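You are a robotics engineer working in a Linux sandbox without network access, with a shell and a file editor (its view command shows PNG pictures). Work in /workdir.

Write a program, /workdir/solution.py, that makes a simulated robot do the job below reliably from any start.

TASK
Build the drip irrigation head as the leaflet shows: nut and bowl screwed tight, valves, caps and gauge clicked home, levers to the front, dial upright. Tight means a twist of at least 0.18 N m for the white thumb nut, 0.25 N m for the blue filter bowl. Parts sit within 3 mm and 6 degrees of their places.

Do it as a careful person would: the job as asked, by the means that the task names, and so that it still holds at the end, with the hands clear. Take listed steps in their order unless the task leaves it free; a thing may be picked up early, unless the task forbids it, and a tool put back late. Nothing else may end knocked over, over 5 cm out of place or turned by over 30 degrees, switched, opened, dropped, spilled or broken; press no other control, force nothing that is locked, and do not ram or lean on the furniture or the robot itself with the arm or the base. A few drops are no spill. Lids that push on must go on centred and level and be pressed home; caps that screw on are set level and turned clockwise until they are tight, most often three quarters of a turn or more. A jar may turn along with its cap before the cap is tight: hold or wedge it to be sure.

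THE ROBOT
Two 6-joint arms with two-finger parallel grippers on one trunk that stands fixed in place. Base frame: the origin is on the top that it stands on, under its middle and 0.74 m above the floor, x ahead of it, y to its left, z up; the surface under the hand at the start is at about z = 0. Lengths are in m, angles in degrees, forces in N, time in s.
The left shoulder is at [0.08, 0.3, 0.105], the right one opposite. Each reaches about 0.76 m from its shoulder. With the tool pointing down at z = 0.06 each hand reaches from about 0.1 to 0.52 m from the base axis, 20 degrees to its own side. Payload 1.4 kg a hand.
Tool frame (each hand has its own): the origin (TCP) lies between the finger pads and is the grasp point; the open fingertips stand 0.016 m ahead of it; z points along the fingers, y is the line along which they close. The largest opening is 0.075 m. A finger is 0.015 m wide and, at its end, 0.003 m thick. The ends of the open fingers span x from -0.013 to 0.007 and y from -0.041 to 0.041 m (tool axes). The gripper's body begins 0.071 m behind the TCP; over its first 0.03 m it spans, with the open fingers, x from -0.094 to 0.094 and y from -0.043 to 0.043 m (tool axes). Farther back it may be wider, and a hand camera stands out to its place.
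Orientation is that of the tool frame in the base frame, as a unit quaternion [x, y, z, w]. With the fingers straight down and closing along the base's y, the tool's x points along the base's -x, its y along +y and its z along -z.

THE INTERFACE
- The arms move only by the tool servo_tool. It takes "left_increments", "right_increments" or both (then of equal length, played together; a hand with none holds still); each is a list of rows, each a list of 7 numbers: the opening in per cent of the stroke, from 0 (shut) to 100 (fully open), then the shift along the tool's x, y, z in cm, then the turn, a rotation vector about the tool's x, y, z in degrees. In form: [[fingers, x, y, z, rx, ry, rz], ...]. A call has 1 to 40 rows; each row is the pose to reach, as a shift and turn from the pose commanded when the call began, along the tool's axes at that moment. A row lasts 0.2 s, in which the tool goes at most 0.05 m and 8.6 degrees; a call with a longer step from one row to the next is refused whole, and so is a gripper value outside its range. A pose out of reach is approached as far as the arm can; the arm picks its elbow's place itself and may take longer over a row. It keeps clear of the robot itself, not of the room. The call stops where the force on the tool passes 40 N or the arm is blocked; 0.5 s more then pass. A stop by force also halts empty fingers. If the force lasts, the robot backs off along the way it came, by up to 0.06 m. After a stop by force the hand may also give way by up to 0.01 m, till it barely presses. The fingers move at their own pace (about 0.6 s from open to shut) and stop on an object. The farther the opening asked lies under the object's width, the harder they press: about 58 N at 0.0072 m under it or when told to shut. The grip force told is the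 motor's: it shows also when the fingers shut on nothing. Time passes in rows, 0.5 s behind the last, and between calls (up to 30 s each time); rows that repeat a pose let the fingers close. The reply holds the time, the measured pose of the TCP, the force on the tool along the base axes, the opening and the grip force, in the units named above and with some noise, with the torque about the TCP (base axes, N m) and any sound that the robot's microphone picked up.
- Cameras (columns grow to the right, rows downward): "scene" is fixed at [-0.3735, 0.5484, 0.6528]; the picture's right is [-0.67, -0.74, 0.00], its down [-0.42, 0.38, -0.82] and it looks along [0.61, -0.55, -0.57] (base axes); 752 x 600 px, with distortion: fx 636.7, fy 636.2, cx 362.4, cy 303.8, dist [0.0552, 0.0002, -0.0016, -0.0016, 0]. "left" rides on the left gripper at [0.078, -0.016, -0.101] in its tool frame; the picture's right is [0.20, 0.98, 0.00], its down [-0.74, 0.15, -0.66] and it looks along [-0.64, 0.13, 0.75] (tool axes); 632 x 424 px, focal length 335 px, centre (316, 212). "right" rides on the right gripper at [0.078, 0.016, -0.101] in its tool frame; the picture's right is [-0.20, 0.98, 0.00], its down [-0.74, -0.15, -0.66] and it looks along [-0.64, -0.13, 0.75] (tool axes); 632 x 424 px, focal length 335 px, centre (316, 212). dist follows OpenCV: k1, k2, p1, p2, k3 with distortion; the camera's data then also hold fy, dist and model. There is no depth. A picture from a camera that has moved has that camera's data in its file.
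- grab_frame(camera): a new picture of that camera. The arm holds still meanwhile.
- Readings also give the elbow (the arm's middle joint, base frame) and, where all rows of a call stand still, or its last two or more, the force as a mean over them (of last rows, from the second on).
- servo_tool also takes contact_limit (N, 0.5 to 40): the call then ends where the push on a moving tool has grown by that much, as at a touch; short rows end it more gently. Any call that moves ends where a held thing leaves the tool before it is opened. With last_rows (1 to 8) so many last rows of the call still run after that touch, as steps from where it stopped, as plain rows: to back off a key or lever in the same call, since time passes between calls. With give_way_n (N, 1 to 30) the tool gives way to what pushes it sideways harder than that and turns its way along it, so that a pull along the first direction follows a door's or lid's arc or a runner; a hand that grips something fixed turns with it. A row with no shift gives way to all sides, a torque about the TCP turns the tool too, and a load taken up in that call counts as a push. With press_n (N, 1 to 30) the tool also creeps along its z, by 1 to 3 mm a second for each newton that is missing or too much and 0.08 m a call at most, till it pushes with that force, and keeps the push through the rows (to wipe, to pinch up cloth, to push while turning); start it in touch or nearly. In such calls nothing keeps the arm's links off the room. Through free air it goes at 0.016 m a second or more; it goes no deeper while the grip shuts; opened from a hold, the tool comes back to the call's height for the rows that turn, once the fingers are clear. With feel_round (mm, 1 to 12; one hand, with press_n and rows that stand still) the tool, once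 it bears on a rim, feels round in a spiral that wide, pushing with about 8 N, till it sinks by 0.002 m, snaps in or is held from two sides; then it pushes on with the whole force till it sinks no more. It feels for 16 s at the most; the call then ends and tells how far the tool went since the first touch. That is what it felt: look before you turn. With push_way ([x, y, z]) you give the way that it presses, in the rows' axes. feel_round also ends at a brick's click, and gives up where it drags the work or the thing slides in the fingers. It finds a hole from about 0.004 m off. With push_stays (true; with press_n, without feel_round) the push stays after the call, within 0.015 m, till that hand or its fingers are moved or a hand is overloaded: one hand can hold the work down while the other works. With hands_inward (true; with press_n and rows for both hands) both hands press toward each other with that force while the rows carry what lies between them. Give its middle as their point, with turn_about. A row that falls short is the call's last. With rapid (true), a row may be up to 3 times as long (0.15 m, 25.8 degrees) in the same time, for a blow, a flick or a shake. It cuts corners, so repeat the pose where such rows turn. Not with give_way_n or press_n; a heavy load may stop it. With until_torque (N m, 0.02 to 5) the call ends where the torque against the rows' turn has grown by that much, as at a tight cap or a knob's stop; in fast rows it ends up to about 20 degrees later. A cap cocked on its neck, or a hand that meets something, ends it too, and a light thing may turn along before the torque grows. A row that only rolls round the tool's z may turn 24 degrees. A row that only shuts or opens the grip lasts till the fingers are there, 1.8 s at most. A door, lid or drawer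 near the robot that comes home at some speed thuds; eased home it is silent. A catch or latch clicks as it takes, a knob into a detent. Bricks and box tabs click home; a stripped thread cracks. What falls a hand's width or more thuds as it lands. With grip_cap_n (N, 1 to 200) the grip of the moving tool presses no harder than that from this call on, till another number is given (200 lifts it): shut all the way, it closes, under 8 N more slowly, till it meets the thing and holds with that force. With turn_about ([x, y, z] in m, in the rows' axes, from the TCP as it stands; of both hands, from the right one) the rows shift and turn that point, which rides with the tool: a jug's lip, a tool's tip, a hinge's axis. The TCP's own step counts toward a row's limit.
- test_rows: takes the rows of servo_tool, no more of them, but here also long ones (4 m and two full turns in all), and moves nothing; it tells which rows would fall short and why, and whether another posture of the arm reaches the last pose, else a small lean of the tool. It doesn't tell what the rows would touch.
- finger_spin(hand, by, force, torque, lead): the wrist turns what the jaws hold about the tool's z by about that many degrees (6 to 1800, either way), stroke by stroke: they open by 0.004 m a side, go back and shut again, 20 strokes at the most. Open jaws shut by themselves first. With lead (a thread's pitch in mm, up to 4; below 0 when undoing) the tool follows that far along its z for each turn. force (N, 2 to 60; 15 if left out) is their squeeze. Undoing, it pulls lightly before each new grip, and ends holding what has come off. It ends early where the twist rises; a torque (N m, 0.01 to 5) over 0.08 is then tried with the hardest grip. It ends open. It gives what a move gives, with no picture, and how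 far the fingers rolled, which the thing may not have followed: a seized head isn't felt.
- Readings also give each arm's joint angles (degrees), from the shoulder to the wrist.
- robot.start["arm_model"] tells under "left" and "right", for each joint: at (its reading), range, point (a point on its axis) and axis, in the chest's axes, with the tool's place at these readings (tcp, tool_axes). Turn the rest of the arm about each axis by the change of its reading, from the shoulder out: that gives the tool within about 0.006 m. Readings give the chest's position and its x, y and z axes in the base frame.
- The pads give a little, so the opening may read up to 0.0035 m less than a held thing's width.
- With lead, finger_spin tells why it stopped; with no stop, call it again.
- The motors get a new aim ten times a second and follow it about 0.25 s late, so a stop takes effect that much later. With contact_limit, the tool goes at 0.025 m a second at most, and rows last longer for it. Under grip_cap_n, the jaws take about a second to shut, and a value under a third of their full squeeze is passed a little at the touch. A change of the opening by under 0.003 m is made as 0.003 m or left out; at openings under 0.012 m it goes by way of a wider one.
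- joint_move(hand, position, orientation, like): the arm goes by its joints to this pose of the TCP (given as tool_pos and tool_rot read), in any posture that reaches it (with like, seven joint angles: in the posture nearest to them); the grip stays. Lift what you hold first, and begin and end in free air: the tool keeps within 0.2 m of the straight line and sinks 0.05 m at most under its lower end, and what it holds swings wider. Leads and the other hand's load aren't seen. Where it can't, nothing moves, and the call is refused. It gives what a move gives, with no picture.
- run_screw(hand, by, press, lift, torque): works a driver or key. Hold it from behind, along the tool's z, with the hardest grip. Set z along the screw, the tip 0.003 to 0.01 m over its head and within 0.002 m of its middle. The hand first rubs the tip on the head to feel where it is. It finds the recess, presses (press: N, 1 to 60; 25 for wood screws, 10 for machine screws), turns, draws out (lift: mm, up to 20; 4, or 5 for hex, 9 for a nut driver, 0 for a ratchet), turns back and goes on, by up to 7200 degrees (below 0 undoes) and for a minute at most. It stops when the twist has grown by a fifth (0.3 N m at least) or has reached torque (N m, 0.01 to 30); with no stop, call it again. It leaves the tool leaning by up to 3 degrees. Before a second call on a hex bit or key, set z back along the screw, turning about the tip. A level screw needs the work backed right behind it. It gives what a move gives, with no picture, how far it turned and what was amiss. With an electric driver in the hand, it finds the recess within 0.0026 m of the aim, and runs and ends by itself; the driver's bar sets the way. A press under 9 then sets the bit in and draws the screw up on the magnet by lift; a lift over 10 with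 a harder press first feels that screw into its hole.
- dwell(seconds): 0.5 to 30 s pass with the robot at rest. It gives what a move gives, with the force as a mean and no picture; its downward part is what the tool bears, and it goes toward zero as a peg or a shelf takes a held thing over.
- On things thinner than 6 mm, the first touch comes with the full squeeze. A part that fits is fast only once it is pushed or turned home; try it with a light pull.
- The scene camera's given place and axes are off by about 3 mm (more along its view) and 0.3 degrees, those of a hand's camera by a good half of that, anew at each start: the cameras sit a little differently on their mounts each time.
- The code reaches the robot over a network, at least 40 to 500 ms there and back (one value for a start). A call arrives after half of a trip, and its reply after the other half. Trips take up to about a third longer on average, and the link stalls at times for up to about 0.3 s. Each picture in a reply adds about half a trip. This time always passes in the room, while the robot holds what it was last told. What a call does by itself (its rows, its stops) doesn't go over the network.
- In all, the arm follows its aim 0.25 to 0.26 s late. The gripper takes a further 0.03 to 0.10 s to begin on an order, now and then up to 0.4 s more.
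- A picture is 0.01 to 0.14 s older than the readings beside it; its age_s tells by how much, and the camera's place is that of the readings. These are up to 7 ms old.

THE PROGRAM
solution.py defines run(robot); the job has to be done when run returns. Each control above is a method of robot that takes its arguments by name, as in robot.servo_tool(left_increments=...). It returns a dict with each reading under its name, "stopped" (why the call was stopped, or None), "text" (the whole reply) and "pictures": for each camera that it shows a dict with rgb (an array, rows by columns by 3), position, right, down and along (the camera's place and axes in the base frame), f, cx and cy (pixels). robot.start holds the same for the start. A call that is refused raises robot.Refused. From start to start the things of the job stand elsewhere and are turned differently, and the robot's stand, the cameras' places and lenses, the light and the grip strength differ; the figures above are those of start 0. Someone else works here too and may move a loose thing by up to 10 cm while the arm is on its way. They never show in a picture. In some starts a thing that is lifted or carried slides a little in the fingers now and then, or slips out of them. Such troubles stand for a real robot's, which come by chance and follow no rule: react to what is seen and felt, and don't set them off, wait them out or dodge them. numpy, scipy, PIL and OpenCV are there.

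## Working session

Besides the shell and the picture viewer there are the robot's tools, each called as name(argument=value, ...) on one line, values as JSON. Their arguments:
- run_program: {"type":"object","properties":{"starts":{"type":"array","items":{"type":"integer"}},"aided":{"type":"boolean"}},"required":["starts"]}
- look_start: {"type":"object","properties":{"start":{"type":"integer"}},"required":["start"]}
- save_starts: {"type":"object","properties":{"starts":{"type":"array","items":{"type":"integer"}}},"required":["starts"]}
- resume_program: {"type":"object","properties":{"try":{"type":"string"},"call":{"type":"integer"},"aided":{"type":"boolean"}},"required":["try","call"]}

Start 0 reads:
t: 0.0
left_tool_pos: [0.3974, 0.2944, 0.1138]
left_tool_rot: [-0.001, 1.0, -0.005, -0.005]
left_ft_force: [-0.3, 0.2, 0.6]
left_wrist_torque: [-0.02, 0.01, 0.04]
left_finger_gap: 0.075
left_grip_force: 0.1
left_joint angles: [0.6, 25.1, 0.0, 76.5, 79.1, 89.3, 0.7]
left_elbow: [0.1919, 0.2991, 0.344]
right_tool_pos: [0.3983, -0.2952, 0.1221]
right_tool_rot: [0.002, 1.0, 0.005, -0.01]
right_ft_force: [-0.7, 0.0, 0.4]
right_wrist_torque: [0.0, -0.02, -0.07]
right_finger_gap: 0.075
right_grip_force: 0.1
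right_joint angles: [0.4, 26.0, 0.0, 73.5, 81.6, 89.4, 0.7]
right_elbow: [0.1959, -0.2991, 0.3422]
chest position: [0.0001, -0.0, 0.1049]
chest axes: [[1.0, 0.0, 0.0], [0.0, 1.0, 0.0], [0.0, 0.0, 1.0]]
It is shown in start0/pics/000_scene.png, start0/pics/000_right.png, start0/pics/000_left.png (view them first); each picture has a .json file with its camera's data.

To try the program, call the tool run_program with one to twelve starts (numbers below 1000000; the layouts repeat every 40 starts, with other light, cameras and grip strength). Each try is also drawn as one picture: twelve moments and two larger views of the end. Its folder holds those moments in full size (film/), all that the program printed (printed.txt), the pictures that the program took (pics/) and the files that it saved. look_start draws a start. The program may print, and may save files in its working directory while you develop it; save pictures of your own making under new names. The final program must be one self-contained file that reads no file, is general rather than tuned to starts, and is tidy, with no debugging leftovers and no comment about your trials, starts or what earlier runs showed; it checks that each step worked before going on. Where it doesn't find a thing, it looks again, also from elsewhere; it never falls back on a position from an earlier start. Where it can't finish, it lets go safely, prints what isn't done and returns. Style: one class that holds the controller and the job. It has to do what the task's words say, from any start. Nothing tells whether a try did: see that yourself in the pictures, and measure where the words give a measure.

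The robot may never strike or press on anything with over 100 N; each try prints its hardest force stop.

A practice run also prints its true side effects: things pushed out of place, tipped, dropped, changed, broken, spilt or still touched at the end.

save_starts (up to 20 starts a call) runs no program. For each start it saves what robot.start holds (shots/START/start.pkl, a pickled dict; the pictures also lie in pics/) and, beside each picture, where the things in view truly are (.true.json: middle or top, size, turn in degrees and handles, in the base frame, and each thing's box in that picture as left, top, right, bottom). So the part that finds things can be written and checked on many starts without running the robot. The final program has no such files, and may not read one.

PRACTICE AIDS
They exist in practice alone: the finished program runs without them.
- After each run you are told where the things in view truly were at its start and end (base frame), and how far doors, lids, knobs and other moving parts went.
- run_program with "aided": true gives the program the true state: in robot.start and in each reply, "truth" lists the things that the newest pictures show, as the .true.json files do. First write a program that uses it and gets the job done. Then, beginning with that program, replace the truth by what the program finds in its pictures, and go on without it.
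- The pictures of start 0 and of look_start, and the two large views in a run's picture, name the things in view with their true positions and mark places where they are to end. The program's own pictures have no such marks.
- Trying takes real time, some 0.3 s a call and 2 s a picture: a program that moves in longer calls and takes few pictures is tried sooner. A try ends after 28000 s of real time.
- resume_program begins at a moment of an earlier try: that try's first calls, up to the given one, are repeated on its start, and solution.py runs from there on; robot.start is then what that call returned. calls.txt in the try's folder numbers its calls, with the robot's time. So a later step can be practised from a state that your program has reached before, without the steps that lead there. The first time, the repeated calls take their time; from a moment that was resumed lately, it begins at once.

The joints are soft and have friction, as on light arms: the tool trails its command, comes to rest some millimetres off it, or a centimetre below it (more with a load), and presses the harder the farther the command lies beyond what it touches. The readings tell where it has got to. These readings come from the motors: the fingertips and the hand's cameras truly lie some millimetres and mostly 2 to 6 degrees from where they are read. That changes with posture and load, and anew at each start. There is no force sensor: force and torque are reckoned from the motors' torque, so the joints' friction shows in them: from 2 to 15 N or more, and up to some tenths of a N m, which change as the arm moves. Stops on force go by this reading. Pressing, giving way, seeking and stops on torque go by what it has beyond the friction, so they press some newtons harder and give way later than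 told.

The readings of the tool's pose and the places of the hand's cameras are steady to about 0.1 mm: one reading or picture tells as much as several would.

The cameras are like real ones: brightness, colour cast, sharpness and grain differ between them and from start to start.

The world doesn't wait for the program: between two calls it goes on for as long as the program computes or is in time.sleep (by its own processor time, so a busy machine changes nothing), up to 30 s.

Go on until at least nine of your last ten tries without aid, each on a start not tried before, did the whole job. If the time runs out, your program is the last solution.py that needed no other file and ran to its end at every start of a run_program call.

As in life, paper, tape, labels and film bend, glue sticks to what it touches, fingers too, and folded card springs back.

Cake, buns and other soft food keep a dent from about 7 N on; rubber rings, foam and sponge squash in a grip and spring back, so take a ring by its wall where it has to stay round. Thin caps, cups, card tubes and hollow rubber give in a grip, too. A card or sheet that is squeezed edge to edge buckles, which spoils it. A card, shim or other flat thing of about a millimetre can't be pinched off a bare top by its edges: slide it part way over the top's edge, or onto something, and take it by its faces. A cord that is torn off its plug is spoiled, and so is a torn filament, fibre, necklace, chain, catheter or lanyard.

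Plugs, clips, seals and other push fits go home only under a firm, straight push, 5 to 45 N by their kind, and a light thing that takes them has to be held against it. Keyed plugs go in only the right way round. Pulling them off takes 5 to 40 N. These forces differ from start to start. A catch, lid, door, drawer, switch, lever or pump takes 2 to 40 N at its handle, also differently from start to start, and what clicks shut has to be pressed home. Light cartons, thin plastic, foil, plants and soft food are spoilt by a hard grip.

```bash
cd /workdir; ls -laR . | head -50; cat start0/pics/*.json; nproc; free -g; python3 -V
```

```text
.:
total 16
drwxr-xr-x  4 agent agent 4096 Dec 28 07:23 .
drwxr-xr-x 22 root  root  4096 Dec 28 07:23 ..
drwxr-xr-x  2 agent agent 4096 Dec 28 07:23 pics
drwxr-xr-x  3 agent agent 4096 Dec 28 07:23 start0

./pics:
total 8
drwxr-xr-x 2 agent agent 4096 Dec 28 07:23 .
drwxr-xr-x 4 agent agent 4096 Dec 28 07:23 ..

./start0:
total 12
drwxr-xr-x 3 agent agent 4096 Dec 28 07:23 .
drwxr-xr-x 4 agent agent 4096 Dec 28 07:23 ..
drwxr-xr-x 2 agent agent 4096 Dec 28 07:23 pics

./start0/pics:
total 1296
drwxr-xr-x 2 agent agent   4096 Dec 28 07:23 .
drwxr-xr-x 3 agent agent   4096 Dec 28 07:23 ..
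-rw-r--r-- 1 agent agent    197 Jan  1  1970 000_left.json
-rw-r--r-- 1 agent agent 308392 Jan  1  1970 000_left.png
-rw-r--r-- 1 agent agent    197 Jan  1  1970 000_right.json
-rw-r--r-- 1 agent agent 385699 Jan  1  1970 000_right.png
-rw-r--r-- 1 agent agent    277 Jan  1  1970 000_scene.json
-rw-r--r-- 1 agent agent 604000 Jan  1  1970 000_scene.png
{"position": [0.3208, 0.2796, 0.2168], "right": [-0.2042, 0.9789, -0.008], "down": [0.7458, 0.1608, 0.6465], "along": [0.6341, 0.126, -0.7629], "f": 335.1, "cx": 316.0, "cy": 212.0, "age_s": 0.018}{"position": [0.3225, -0.28, 0.2243], "right": [0.2082, 0.978, 0.0074], "down": [0.7503, -0.1645, 0.6403], "along": [0.6274, -0.1278, -0.7681], "f": 335.1, "cx": 316.0, "cy": 212.0, "age_s": 0.046}{"position": [-0.3735, 0.5484, 0.6528], "right": [-0.6683, -0.7439, 0.0], "down": [-0.4242, 0.3811, -0.8215], "along": [0.6111, -0.549, -0.5702], "f": 636.7, "cx": 362.4, "cy": 303.8, "fy": 636.2, "dist": [0.0552, 0.0002, -0.0016, -0.0016, 0], "model": "radial", "age_s": 0.03}2
               total        used        free      shared  buff/cache   available
Mem:               3           0           3           0           0           3
Swap:              0           0           0
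Python 3.13.15
```

View /workdir/start0/pics/000_scene.png

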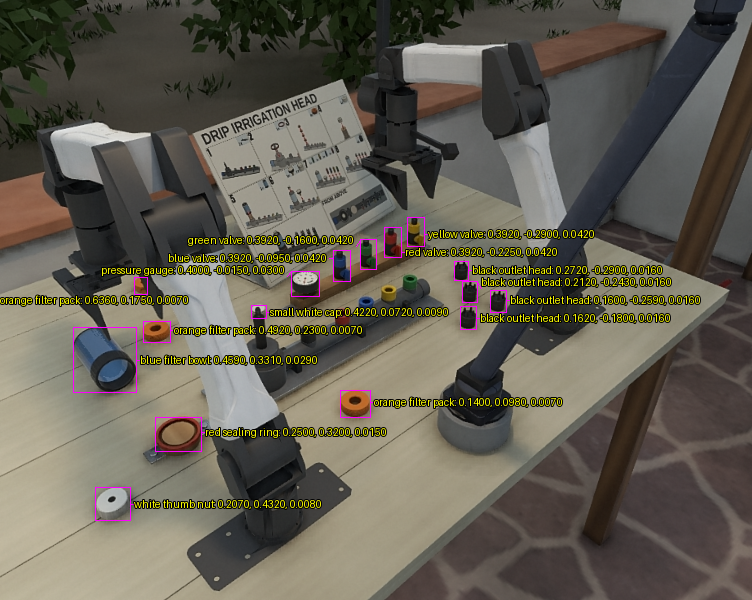

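View /workdir/start0/pics/000_left.png

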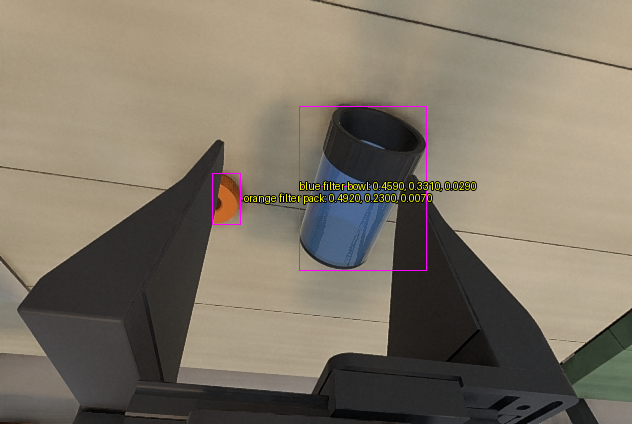

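View /workdir/start0/pics/000_right.png

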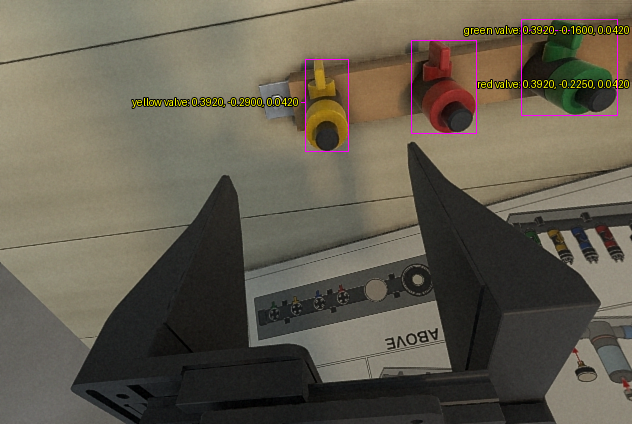

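save_starts(starts=[0,1,2,3,4,5,6,7,8,9,10,11,12,13,14,15,16,17,18,19])

```text
shots/0: start.pkl, pics/000_scene.true.json, pics/000_right.true.json, pics/000_left.true.json
shots/1: start.pkl, pics/000_scene.true.json, pics/000_right.true.json, pics/000_left.true.json
shots/2: start.pkl, pics/000_scene.true.json, pics/000_right.true.json, pics/000_left.true.json
shots/3: start.pkl, pics/000_scene.true.json, pics/000_right.true.json, pics/000_left.true.json
shots/4: start.pkl, pics/000_scene.true.json, pics/000_right.true.json, pics/000_left.true.json
shots/5: start.pkl, pics/000_scene.true.json, pics/000_right.true.json, pics/000_left.true.json
shots/6: start.pkl, pics/000_scene.true.json, pics/000_right.true.json, pics/000_left.true.json
shots/7: start.pkl, pics/000_scene.true.json, pics/000_right.true.json, pics/000_left.true.json
shots/8: start.pkl, pics/000_scene.true.json, pics/000_right.true.json, pics/000_left.true.json
shots/9: start.pkl, pics/000_scene.true.json, pics/000_right.true.json, pics/000_left.true.json
shots/10: start.pkl, pics/000_scene.true.json, pics/000_right.true.json, pics/000_left.true.json
shots/11: start.pkl, pics/000_scene.true.json, pics/000_right.true.json, pics/000_left.true.json
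shots/12: start.pkl, pics/000_scene.true.json, pics/000_right.true.json, pics/000_left.true.json
shots/13: start.pkl, pics/000_scene.true.json, pics/000_right.true.json, pics/000_left.true.json
shots/14: start.pkl, pics/000_scene.true.json, pics/000_right.true.json, pics/000_left.true.json
shots/15: start.pkl, pics/000_scene.true.json, pics/000_right.true.json, pics/000_left.true.json
shots/16: start.pkl, pics/000_scene.true.json, pics/000_right.true.json, pics/000_left.true.json
shots/17: start.pkl, pics/000_scene.true.json, pics/000_right.true.json, pics/000_left.true.json
shots/18: start.pkl, pics/000_scene.true.json, pics/000_right.true.json, pics/000_left.true.json
shots/19: start.pkl, pics/000_scene.true.json, pics/000_right.true.json, pics/000_left.true.json
```

```bash
cd /workdir; ls -R shots | head -30; cat shots/0/pics/*scene.true.json; python3 -c "
import pickle
d=pickle.load(open('shots/0/start.pkl','rb'))
for k,v in d.items():
    if k!='pictures': print(k,repr(v))
"; pip list 2>/dev/null
```

```text
shots:
0
1
10
11
12
13
14
15
16
17
18
19
2
3
4
5
6
7
8
9

shots/0:
pics
start.pkl

shots/0/pics:
000_left.json
000_left.png
000_left.true.json
{"time_s": 0.0, "things": [{"name": "red sealing ring", "centre": [0.25, 0.32, 0.015], "size": [0.059, 0.059, 0.006], "yaw": -90.0, "tilt": 0, "foot_top_z": [0.012, 0.018], "box": [155, 417, 201, 451]}, {"name": "orange filter pack", "centre": [0.14, 0.098, 0.007], "size": [0.042, 0.042, 0.014], "yaw": -112.0, "tilt": 0, "foot_top_z": [0.0, 0.014], "box": [340, 390, 370, 417]}, {"name": "orange filter pack", "centre": [0.636, 0.175, 0.007], "size": [0.042, 0.042, 0.014], "yaw": -106.0, "tilt": 0, "foot_top_z": [0.0, 0.014], "box": [134, 277, 147, 294]}, {"name": "orange filter pack", "centre": [0.492, 0.23, 0.007], "size":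 [0.042, 0.042, 0.014], "yaw": -60.0, "tilt": 0, "foot_top_z": [0.0, 0.014], "box": [143, 321, 170, 342]}, {"name": "white thumb nut", "centre": [0.207, 0.432, 0.008], "size": [0.036, 0.036, 0.015], "yaw": -69.0, "tilt": 0, "foot_top_z": [0.0, 0.015], "box": [95, 487, 130, 520]}, {"name": "blue filter bowl", "centre": [0.459, 0.331, 0.029], "size": [0.059, 0.059, 0.111], "yaw": -3.0, "tilt": 91, "foot_top_z": [-0.001, 0.059], "box": [73, 327, 136, 392]}, {"name": "small white cap", "centre": [0.422, 0.072, 0.009], "size": [0.023, 0.023, 0.018], "yaw": 136.0, "tilt": 0, "foot_top_z": [0.0, 0.018], "box": [251, 305, 266, 318]}, {"name": "pressure gauge", "centre": [0.4, -0.015, 0.03], "size": [0.048, 0.048, 0.044], "yaw": -90.0, "tilt": 0, "foot_top_z": [0.008, 0.052], "box": [291, 271, 319, 296]}, {"name": "red valve", "centre": [0.392, -0.225, 0.042], "size": [0.023, 0.038, 0.068], "yaw": -90.0, "tilt": 0, "foot_top_z": [0.008, 0.076], "box": [384, 227, 401, 257]}, {"name": "black outlet head", "centre": [0.16, -0.259, 0.016], "size": [0.026, 0.026, 0.032], "yaw": -105.0, "tilt": 0, "foot_top_z": [0.0, 0.032], "box": [490, 290, 506, 312]}, {"name": "blue valve", "centre": [0.392, -0.095, 0.042], "size": [0.023, 0.038, 0.068], "yaw": -90.0, "tilt": 0, "foot_top_z": [0.008, 0.076], "box": [333, 250, 350, 281]}, {"name": "black outlet head", "centre": [0.162, -0.18, 0.016], "size": [0.026, 0.026, 0.032], "yaw": -120.0, "tilt": 0, "foot_top_z": [0.0, 0.032], "box": [460, 306, 476, 329]}, {"name": "yellow valve", "centre": [0.392, -0.29, 0.042], "size": [0.023, 0.038, 0.068], "yaw": -90.0, "tilt": 0, "foot_top_z": [0.008, 0.076], "box": [407, 217, 424, 246]}, {"name": "black outlet head", "centre": [0.212, -0.243, 0.016], "size": [0.026, 0.026, 0.032], "yaw": -97.0, "tilt": 0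, "foot_top_z": [0.0, 0.032], "box": [462, 281, 477, 302]}, {"name": "green valve", "centre": [0.392, -0.16, 0.042], "size": [0.023, 0.038, 0.068], "yaw": -90.0, "tilt": 0, "foot_top_z": [0.008, 0.076], "box": [360, 239, 376, 269]}, {"name": "black outlet head", "centre": [0.272, -0.29, 0.016], "size": [0.026, 0.026, 0.032], "yaw": -127.0, "tilt": 0, "foot_top_z": [0.0, 0.032], "box": [454, 261, 468, 280]}]}stopped None
text 't: 0.0\nleft_tool_pos: [0.3974, 0.2944, 0.1138]\nleft_tool_rot: [-0.001, 1.0, -0.005, -0.005]\nleft_ft_force: [-0.3, 0.2, 0.6]\nleft_wrist_torque: [-0.02, 0.01, 0.04]\nleft_finger_gap: 0.075\nleft_grip_force: 0.1\nleft_joint angles: [0.6, 25.1, 0.0, 76.5, 79.1, 89.3, 0.7]\nleft_elbow: [0.1919, 0.2991, 0.344]\nright_tool_pos: [0.3983, -0.2952, 0.1221]\nright_tool_rot: [0.002, 1.0, 0.005, -0.01]\nright_ft_force: [-0.7, 0.0, 0.4]\nright_wrist_torque: [0.0, -0.02, -0.07]\nright_finger_gap: 0.075\nright_grip_force: 0.1\nright_joint angles: [0.4, 26.0, 0.0, 73.5, 81.6, 89.4, 0.7]\nright_elbow: [0.1959, -0.2991, 0.3422]\nchest position: [0.0001, -0.0, 0.1049]\nchest axes: [[1.0, 0.0, 0.0], [0.0, 1.0, 0.0], [0.0, 0.0, 1.0]]'
t 0.0
left_tool_pos [0.3974, 0.2944, 0.1138]
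left_tool_rot [-0.001, 1.0, -0.005, -0.005]
left_ft_force [-0.3, 0.2, 0.6]
left_wrist_torque [-0.02, 0.01, 0.04]
left_finger_gap 0.075
left_grip_force 0.1
left_joint angles [0.6, 25.1, 0.0, 76.5, 79.1, 89.3, 0.7]
left_elbow [0.1919, 0.2991, 0.344]
right_tool_pos [0.3983, -0.2952, 0.1221]
right_tool_rot [0.002, 1.0, 0.005, -0.01]
right_ft_force [-0.7, 0.0, 0.4]
right_wrist_torque [0.0, -0.02, -0.07]
right_finger_gap 0.075
right_grip_force 0.1
right_joint angles [0.4, 26.0, 0.0, 73.5, 81.6, 89.4, 0.7]
right_elbow [0.1959, -0.2991, 0.3422]
chest position [0.0001, -0.0, 0.1049]
chest axes [[1.0, 0.0, 0.0], [0.0, 1.0, 0.0], [0.0, 0.0, 1.0]]
arm_model {'left': {'at': [0.55, 25.06, 0.0, 76.51, 79.07, 89.35, 0.68], 'range': [[-148.0, 173.0], [-88.0, 118.0], [0.0, 0.0], [2.0, 175.0], [-88.0, 88.0], [2.0, 178.0], [-118.0, 118.0]], 'point': [[0.06, 0.3, -0.0409], [0.08, 0.2998, 0.0], [0.08, 0.2998, 0.0], [0.1918, 0.2987, 0.2392], [0.4439, 0.2963, 0.2488], [0.4825, 0.2959, 0.1744], [0.4426, 0.2959, 0.1395]], 'axis': [[0.0, 0.0, -1.0], [0.0096, 1.0, 0.0], [0.0, 0.0, 0.0], [0.0096, 1.0, 0.0], [0.0096, 1.0, 0.0], [0.9999, -0.0096, -0.0112], [0.0113, 0.0113, 0.9999]], 'slides': [False, False, False, False, False, False, False], 'tcp': [0.3972, 0.2943, 0.009], 'tool_axes': [[-0.9999, -0.0023, 0.0113], [-0.0024, 0.9999, -0.0113], [-0.0113, -0.0113, -0.9999]]}, 'right': {'at': [0.44, 25.95, 0.0, 73.5, 81.65, 89.36, 0.66], 'range': [[-148.0, 173.0], [-88.0, 118.0], [0.0, 0.0], [2.0, 175.0], [-88.0, 88.0], [2.0, 178.0], [-118.0, 118.0]], 'point': [[0.06, -0.3, -0.0409], [0.08, -0.2998, 0.0], [0.08, -0.2998, 0.0], [0.1955, -0.2989, 0.2374], [0.4471, -0.297, 0.2564], [0.4851, -0.2968, 0.1816], [0.4449, -0.2967, 0.1471]], 'axis': [[0.0, 0.0, 1.0], [-0.0076, 1.0, 0.0], [0.0, 0.0, 0.0], [-0.0076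, 1.0, 0.0], [-0.0076, 1.0, 0.0], [-0.9998, -0.0076, 0.0192], [-0.0193, 0.0109, -0.9998]], 'slides': [False, False, False, False, False, False, False], 'tcp': [0.3984, -0.2951, 0.017], 'tool_axes': [[-0.9998, 0.0039, 0.0193], [0.0041, 0.9999, 0.0109], [-0.0193, 0.0109, -0.9998]]}}
```

save_starts(starts=[20,21,22,23,24,25,26,27,28,29,30,31,32,33,34,35,36,37,38,39])

```text
shots/20: start.pkl, pics/000_scene.true.json, pics/000_right.true.json, pics/000_left.true.json
shots/21: start.pkl, pics/000_scene.true.json, pics/000_right.true.json, pics/000_left.true.json
shots/22: start.pkl, pics/000_scene.true.json, pics/000_right.true.json, pics/000_left.true.json
shots/23: start.pkl, pics/000_scene.true.json, pics/000_right.true.json, pics/000_left.true.json
shots/24: start.pkl, pics/000_scene.true.json, pics/000_right.true.json, pics/000_left.true.json
shots/25: start.pkl, pics/000_scene.true.json, pics/000_right.true.json, pics/000_left.true.json
shots/26: start.pkl, pics/000_scene.true.json, pics/000_right.true.json, pics/000_left.true.json
shots/27: start.pkl, pics/000_scene.true.json, pics/000_right.true.json, pics/000_left.true.json
shots/28: start.pkl, pics/000_scene.true.json, pics/000_right.true.json, pics/000_left.true.json
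shots/29: start.pkl, pics/000_scene.true.json, pics/000_right.true.json, pics/000_left.true.json
shots/30: start.pkl, pics/000_scene.true.json, pics/000_right.true.json, pics/000_left.true.json
shots/31: start.pkl, pics/000_scene.true.json, pics/000_right.true.json, pics/000_left.true.json
shots/32: start.pkl, pics/000_scene.true.json, pics/000_right.true.json, pics/000_left.true.json
shots/33: start.pkl, pics/000_scene.true.json, pics/000_right.true.json, pics/000_left.true.json
shots/34: start.pkl, pics/000_scene.true.json, pics/000_right.true.json, pics/000_left.true.json
shots/35: start.pkl, pics/000_scene.true.json, pics/000_right.true.json, pics/000_left.true.json
shots/36: start.pkl, pics/000_scene.true.json, pics/000_right.true.json, pics/000_left.true.json
shots/37: start.pkl, pics/000_scene.true.json, pics/000_right.true.json, pics/000_left.true.json
shots/38: start.pkl, pics/000_scene.true.json, pics/000_right.true.json, pics/000_left.true.json
shots/39: start.pkl, pics/000_scene.true.json, pics/000_right.true.json, pics/000_left.true.json
```

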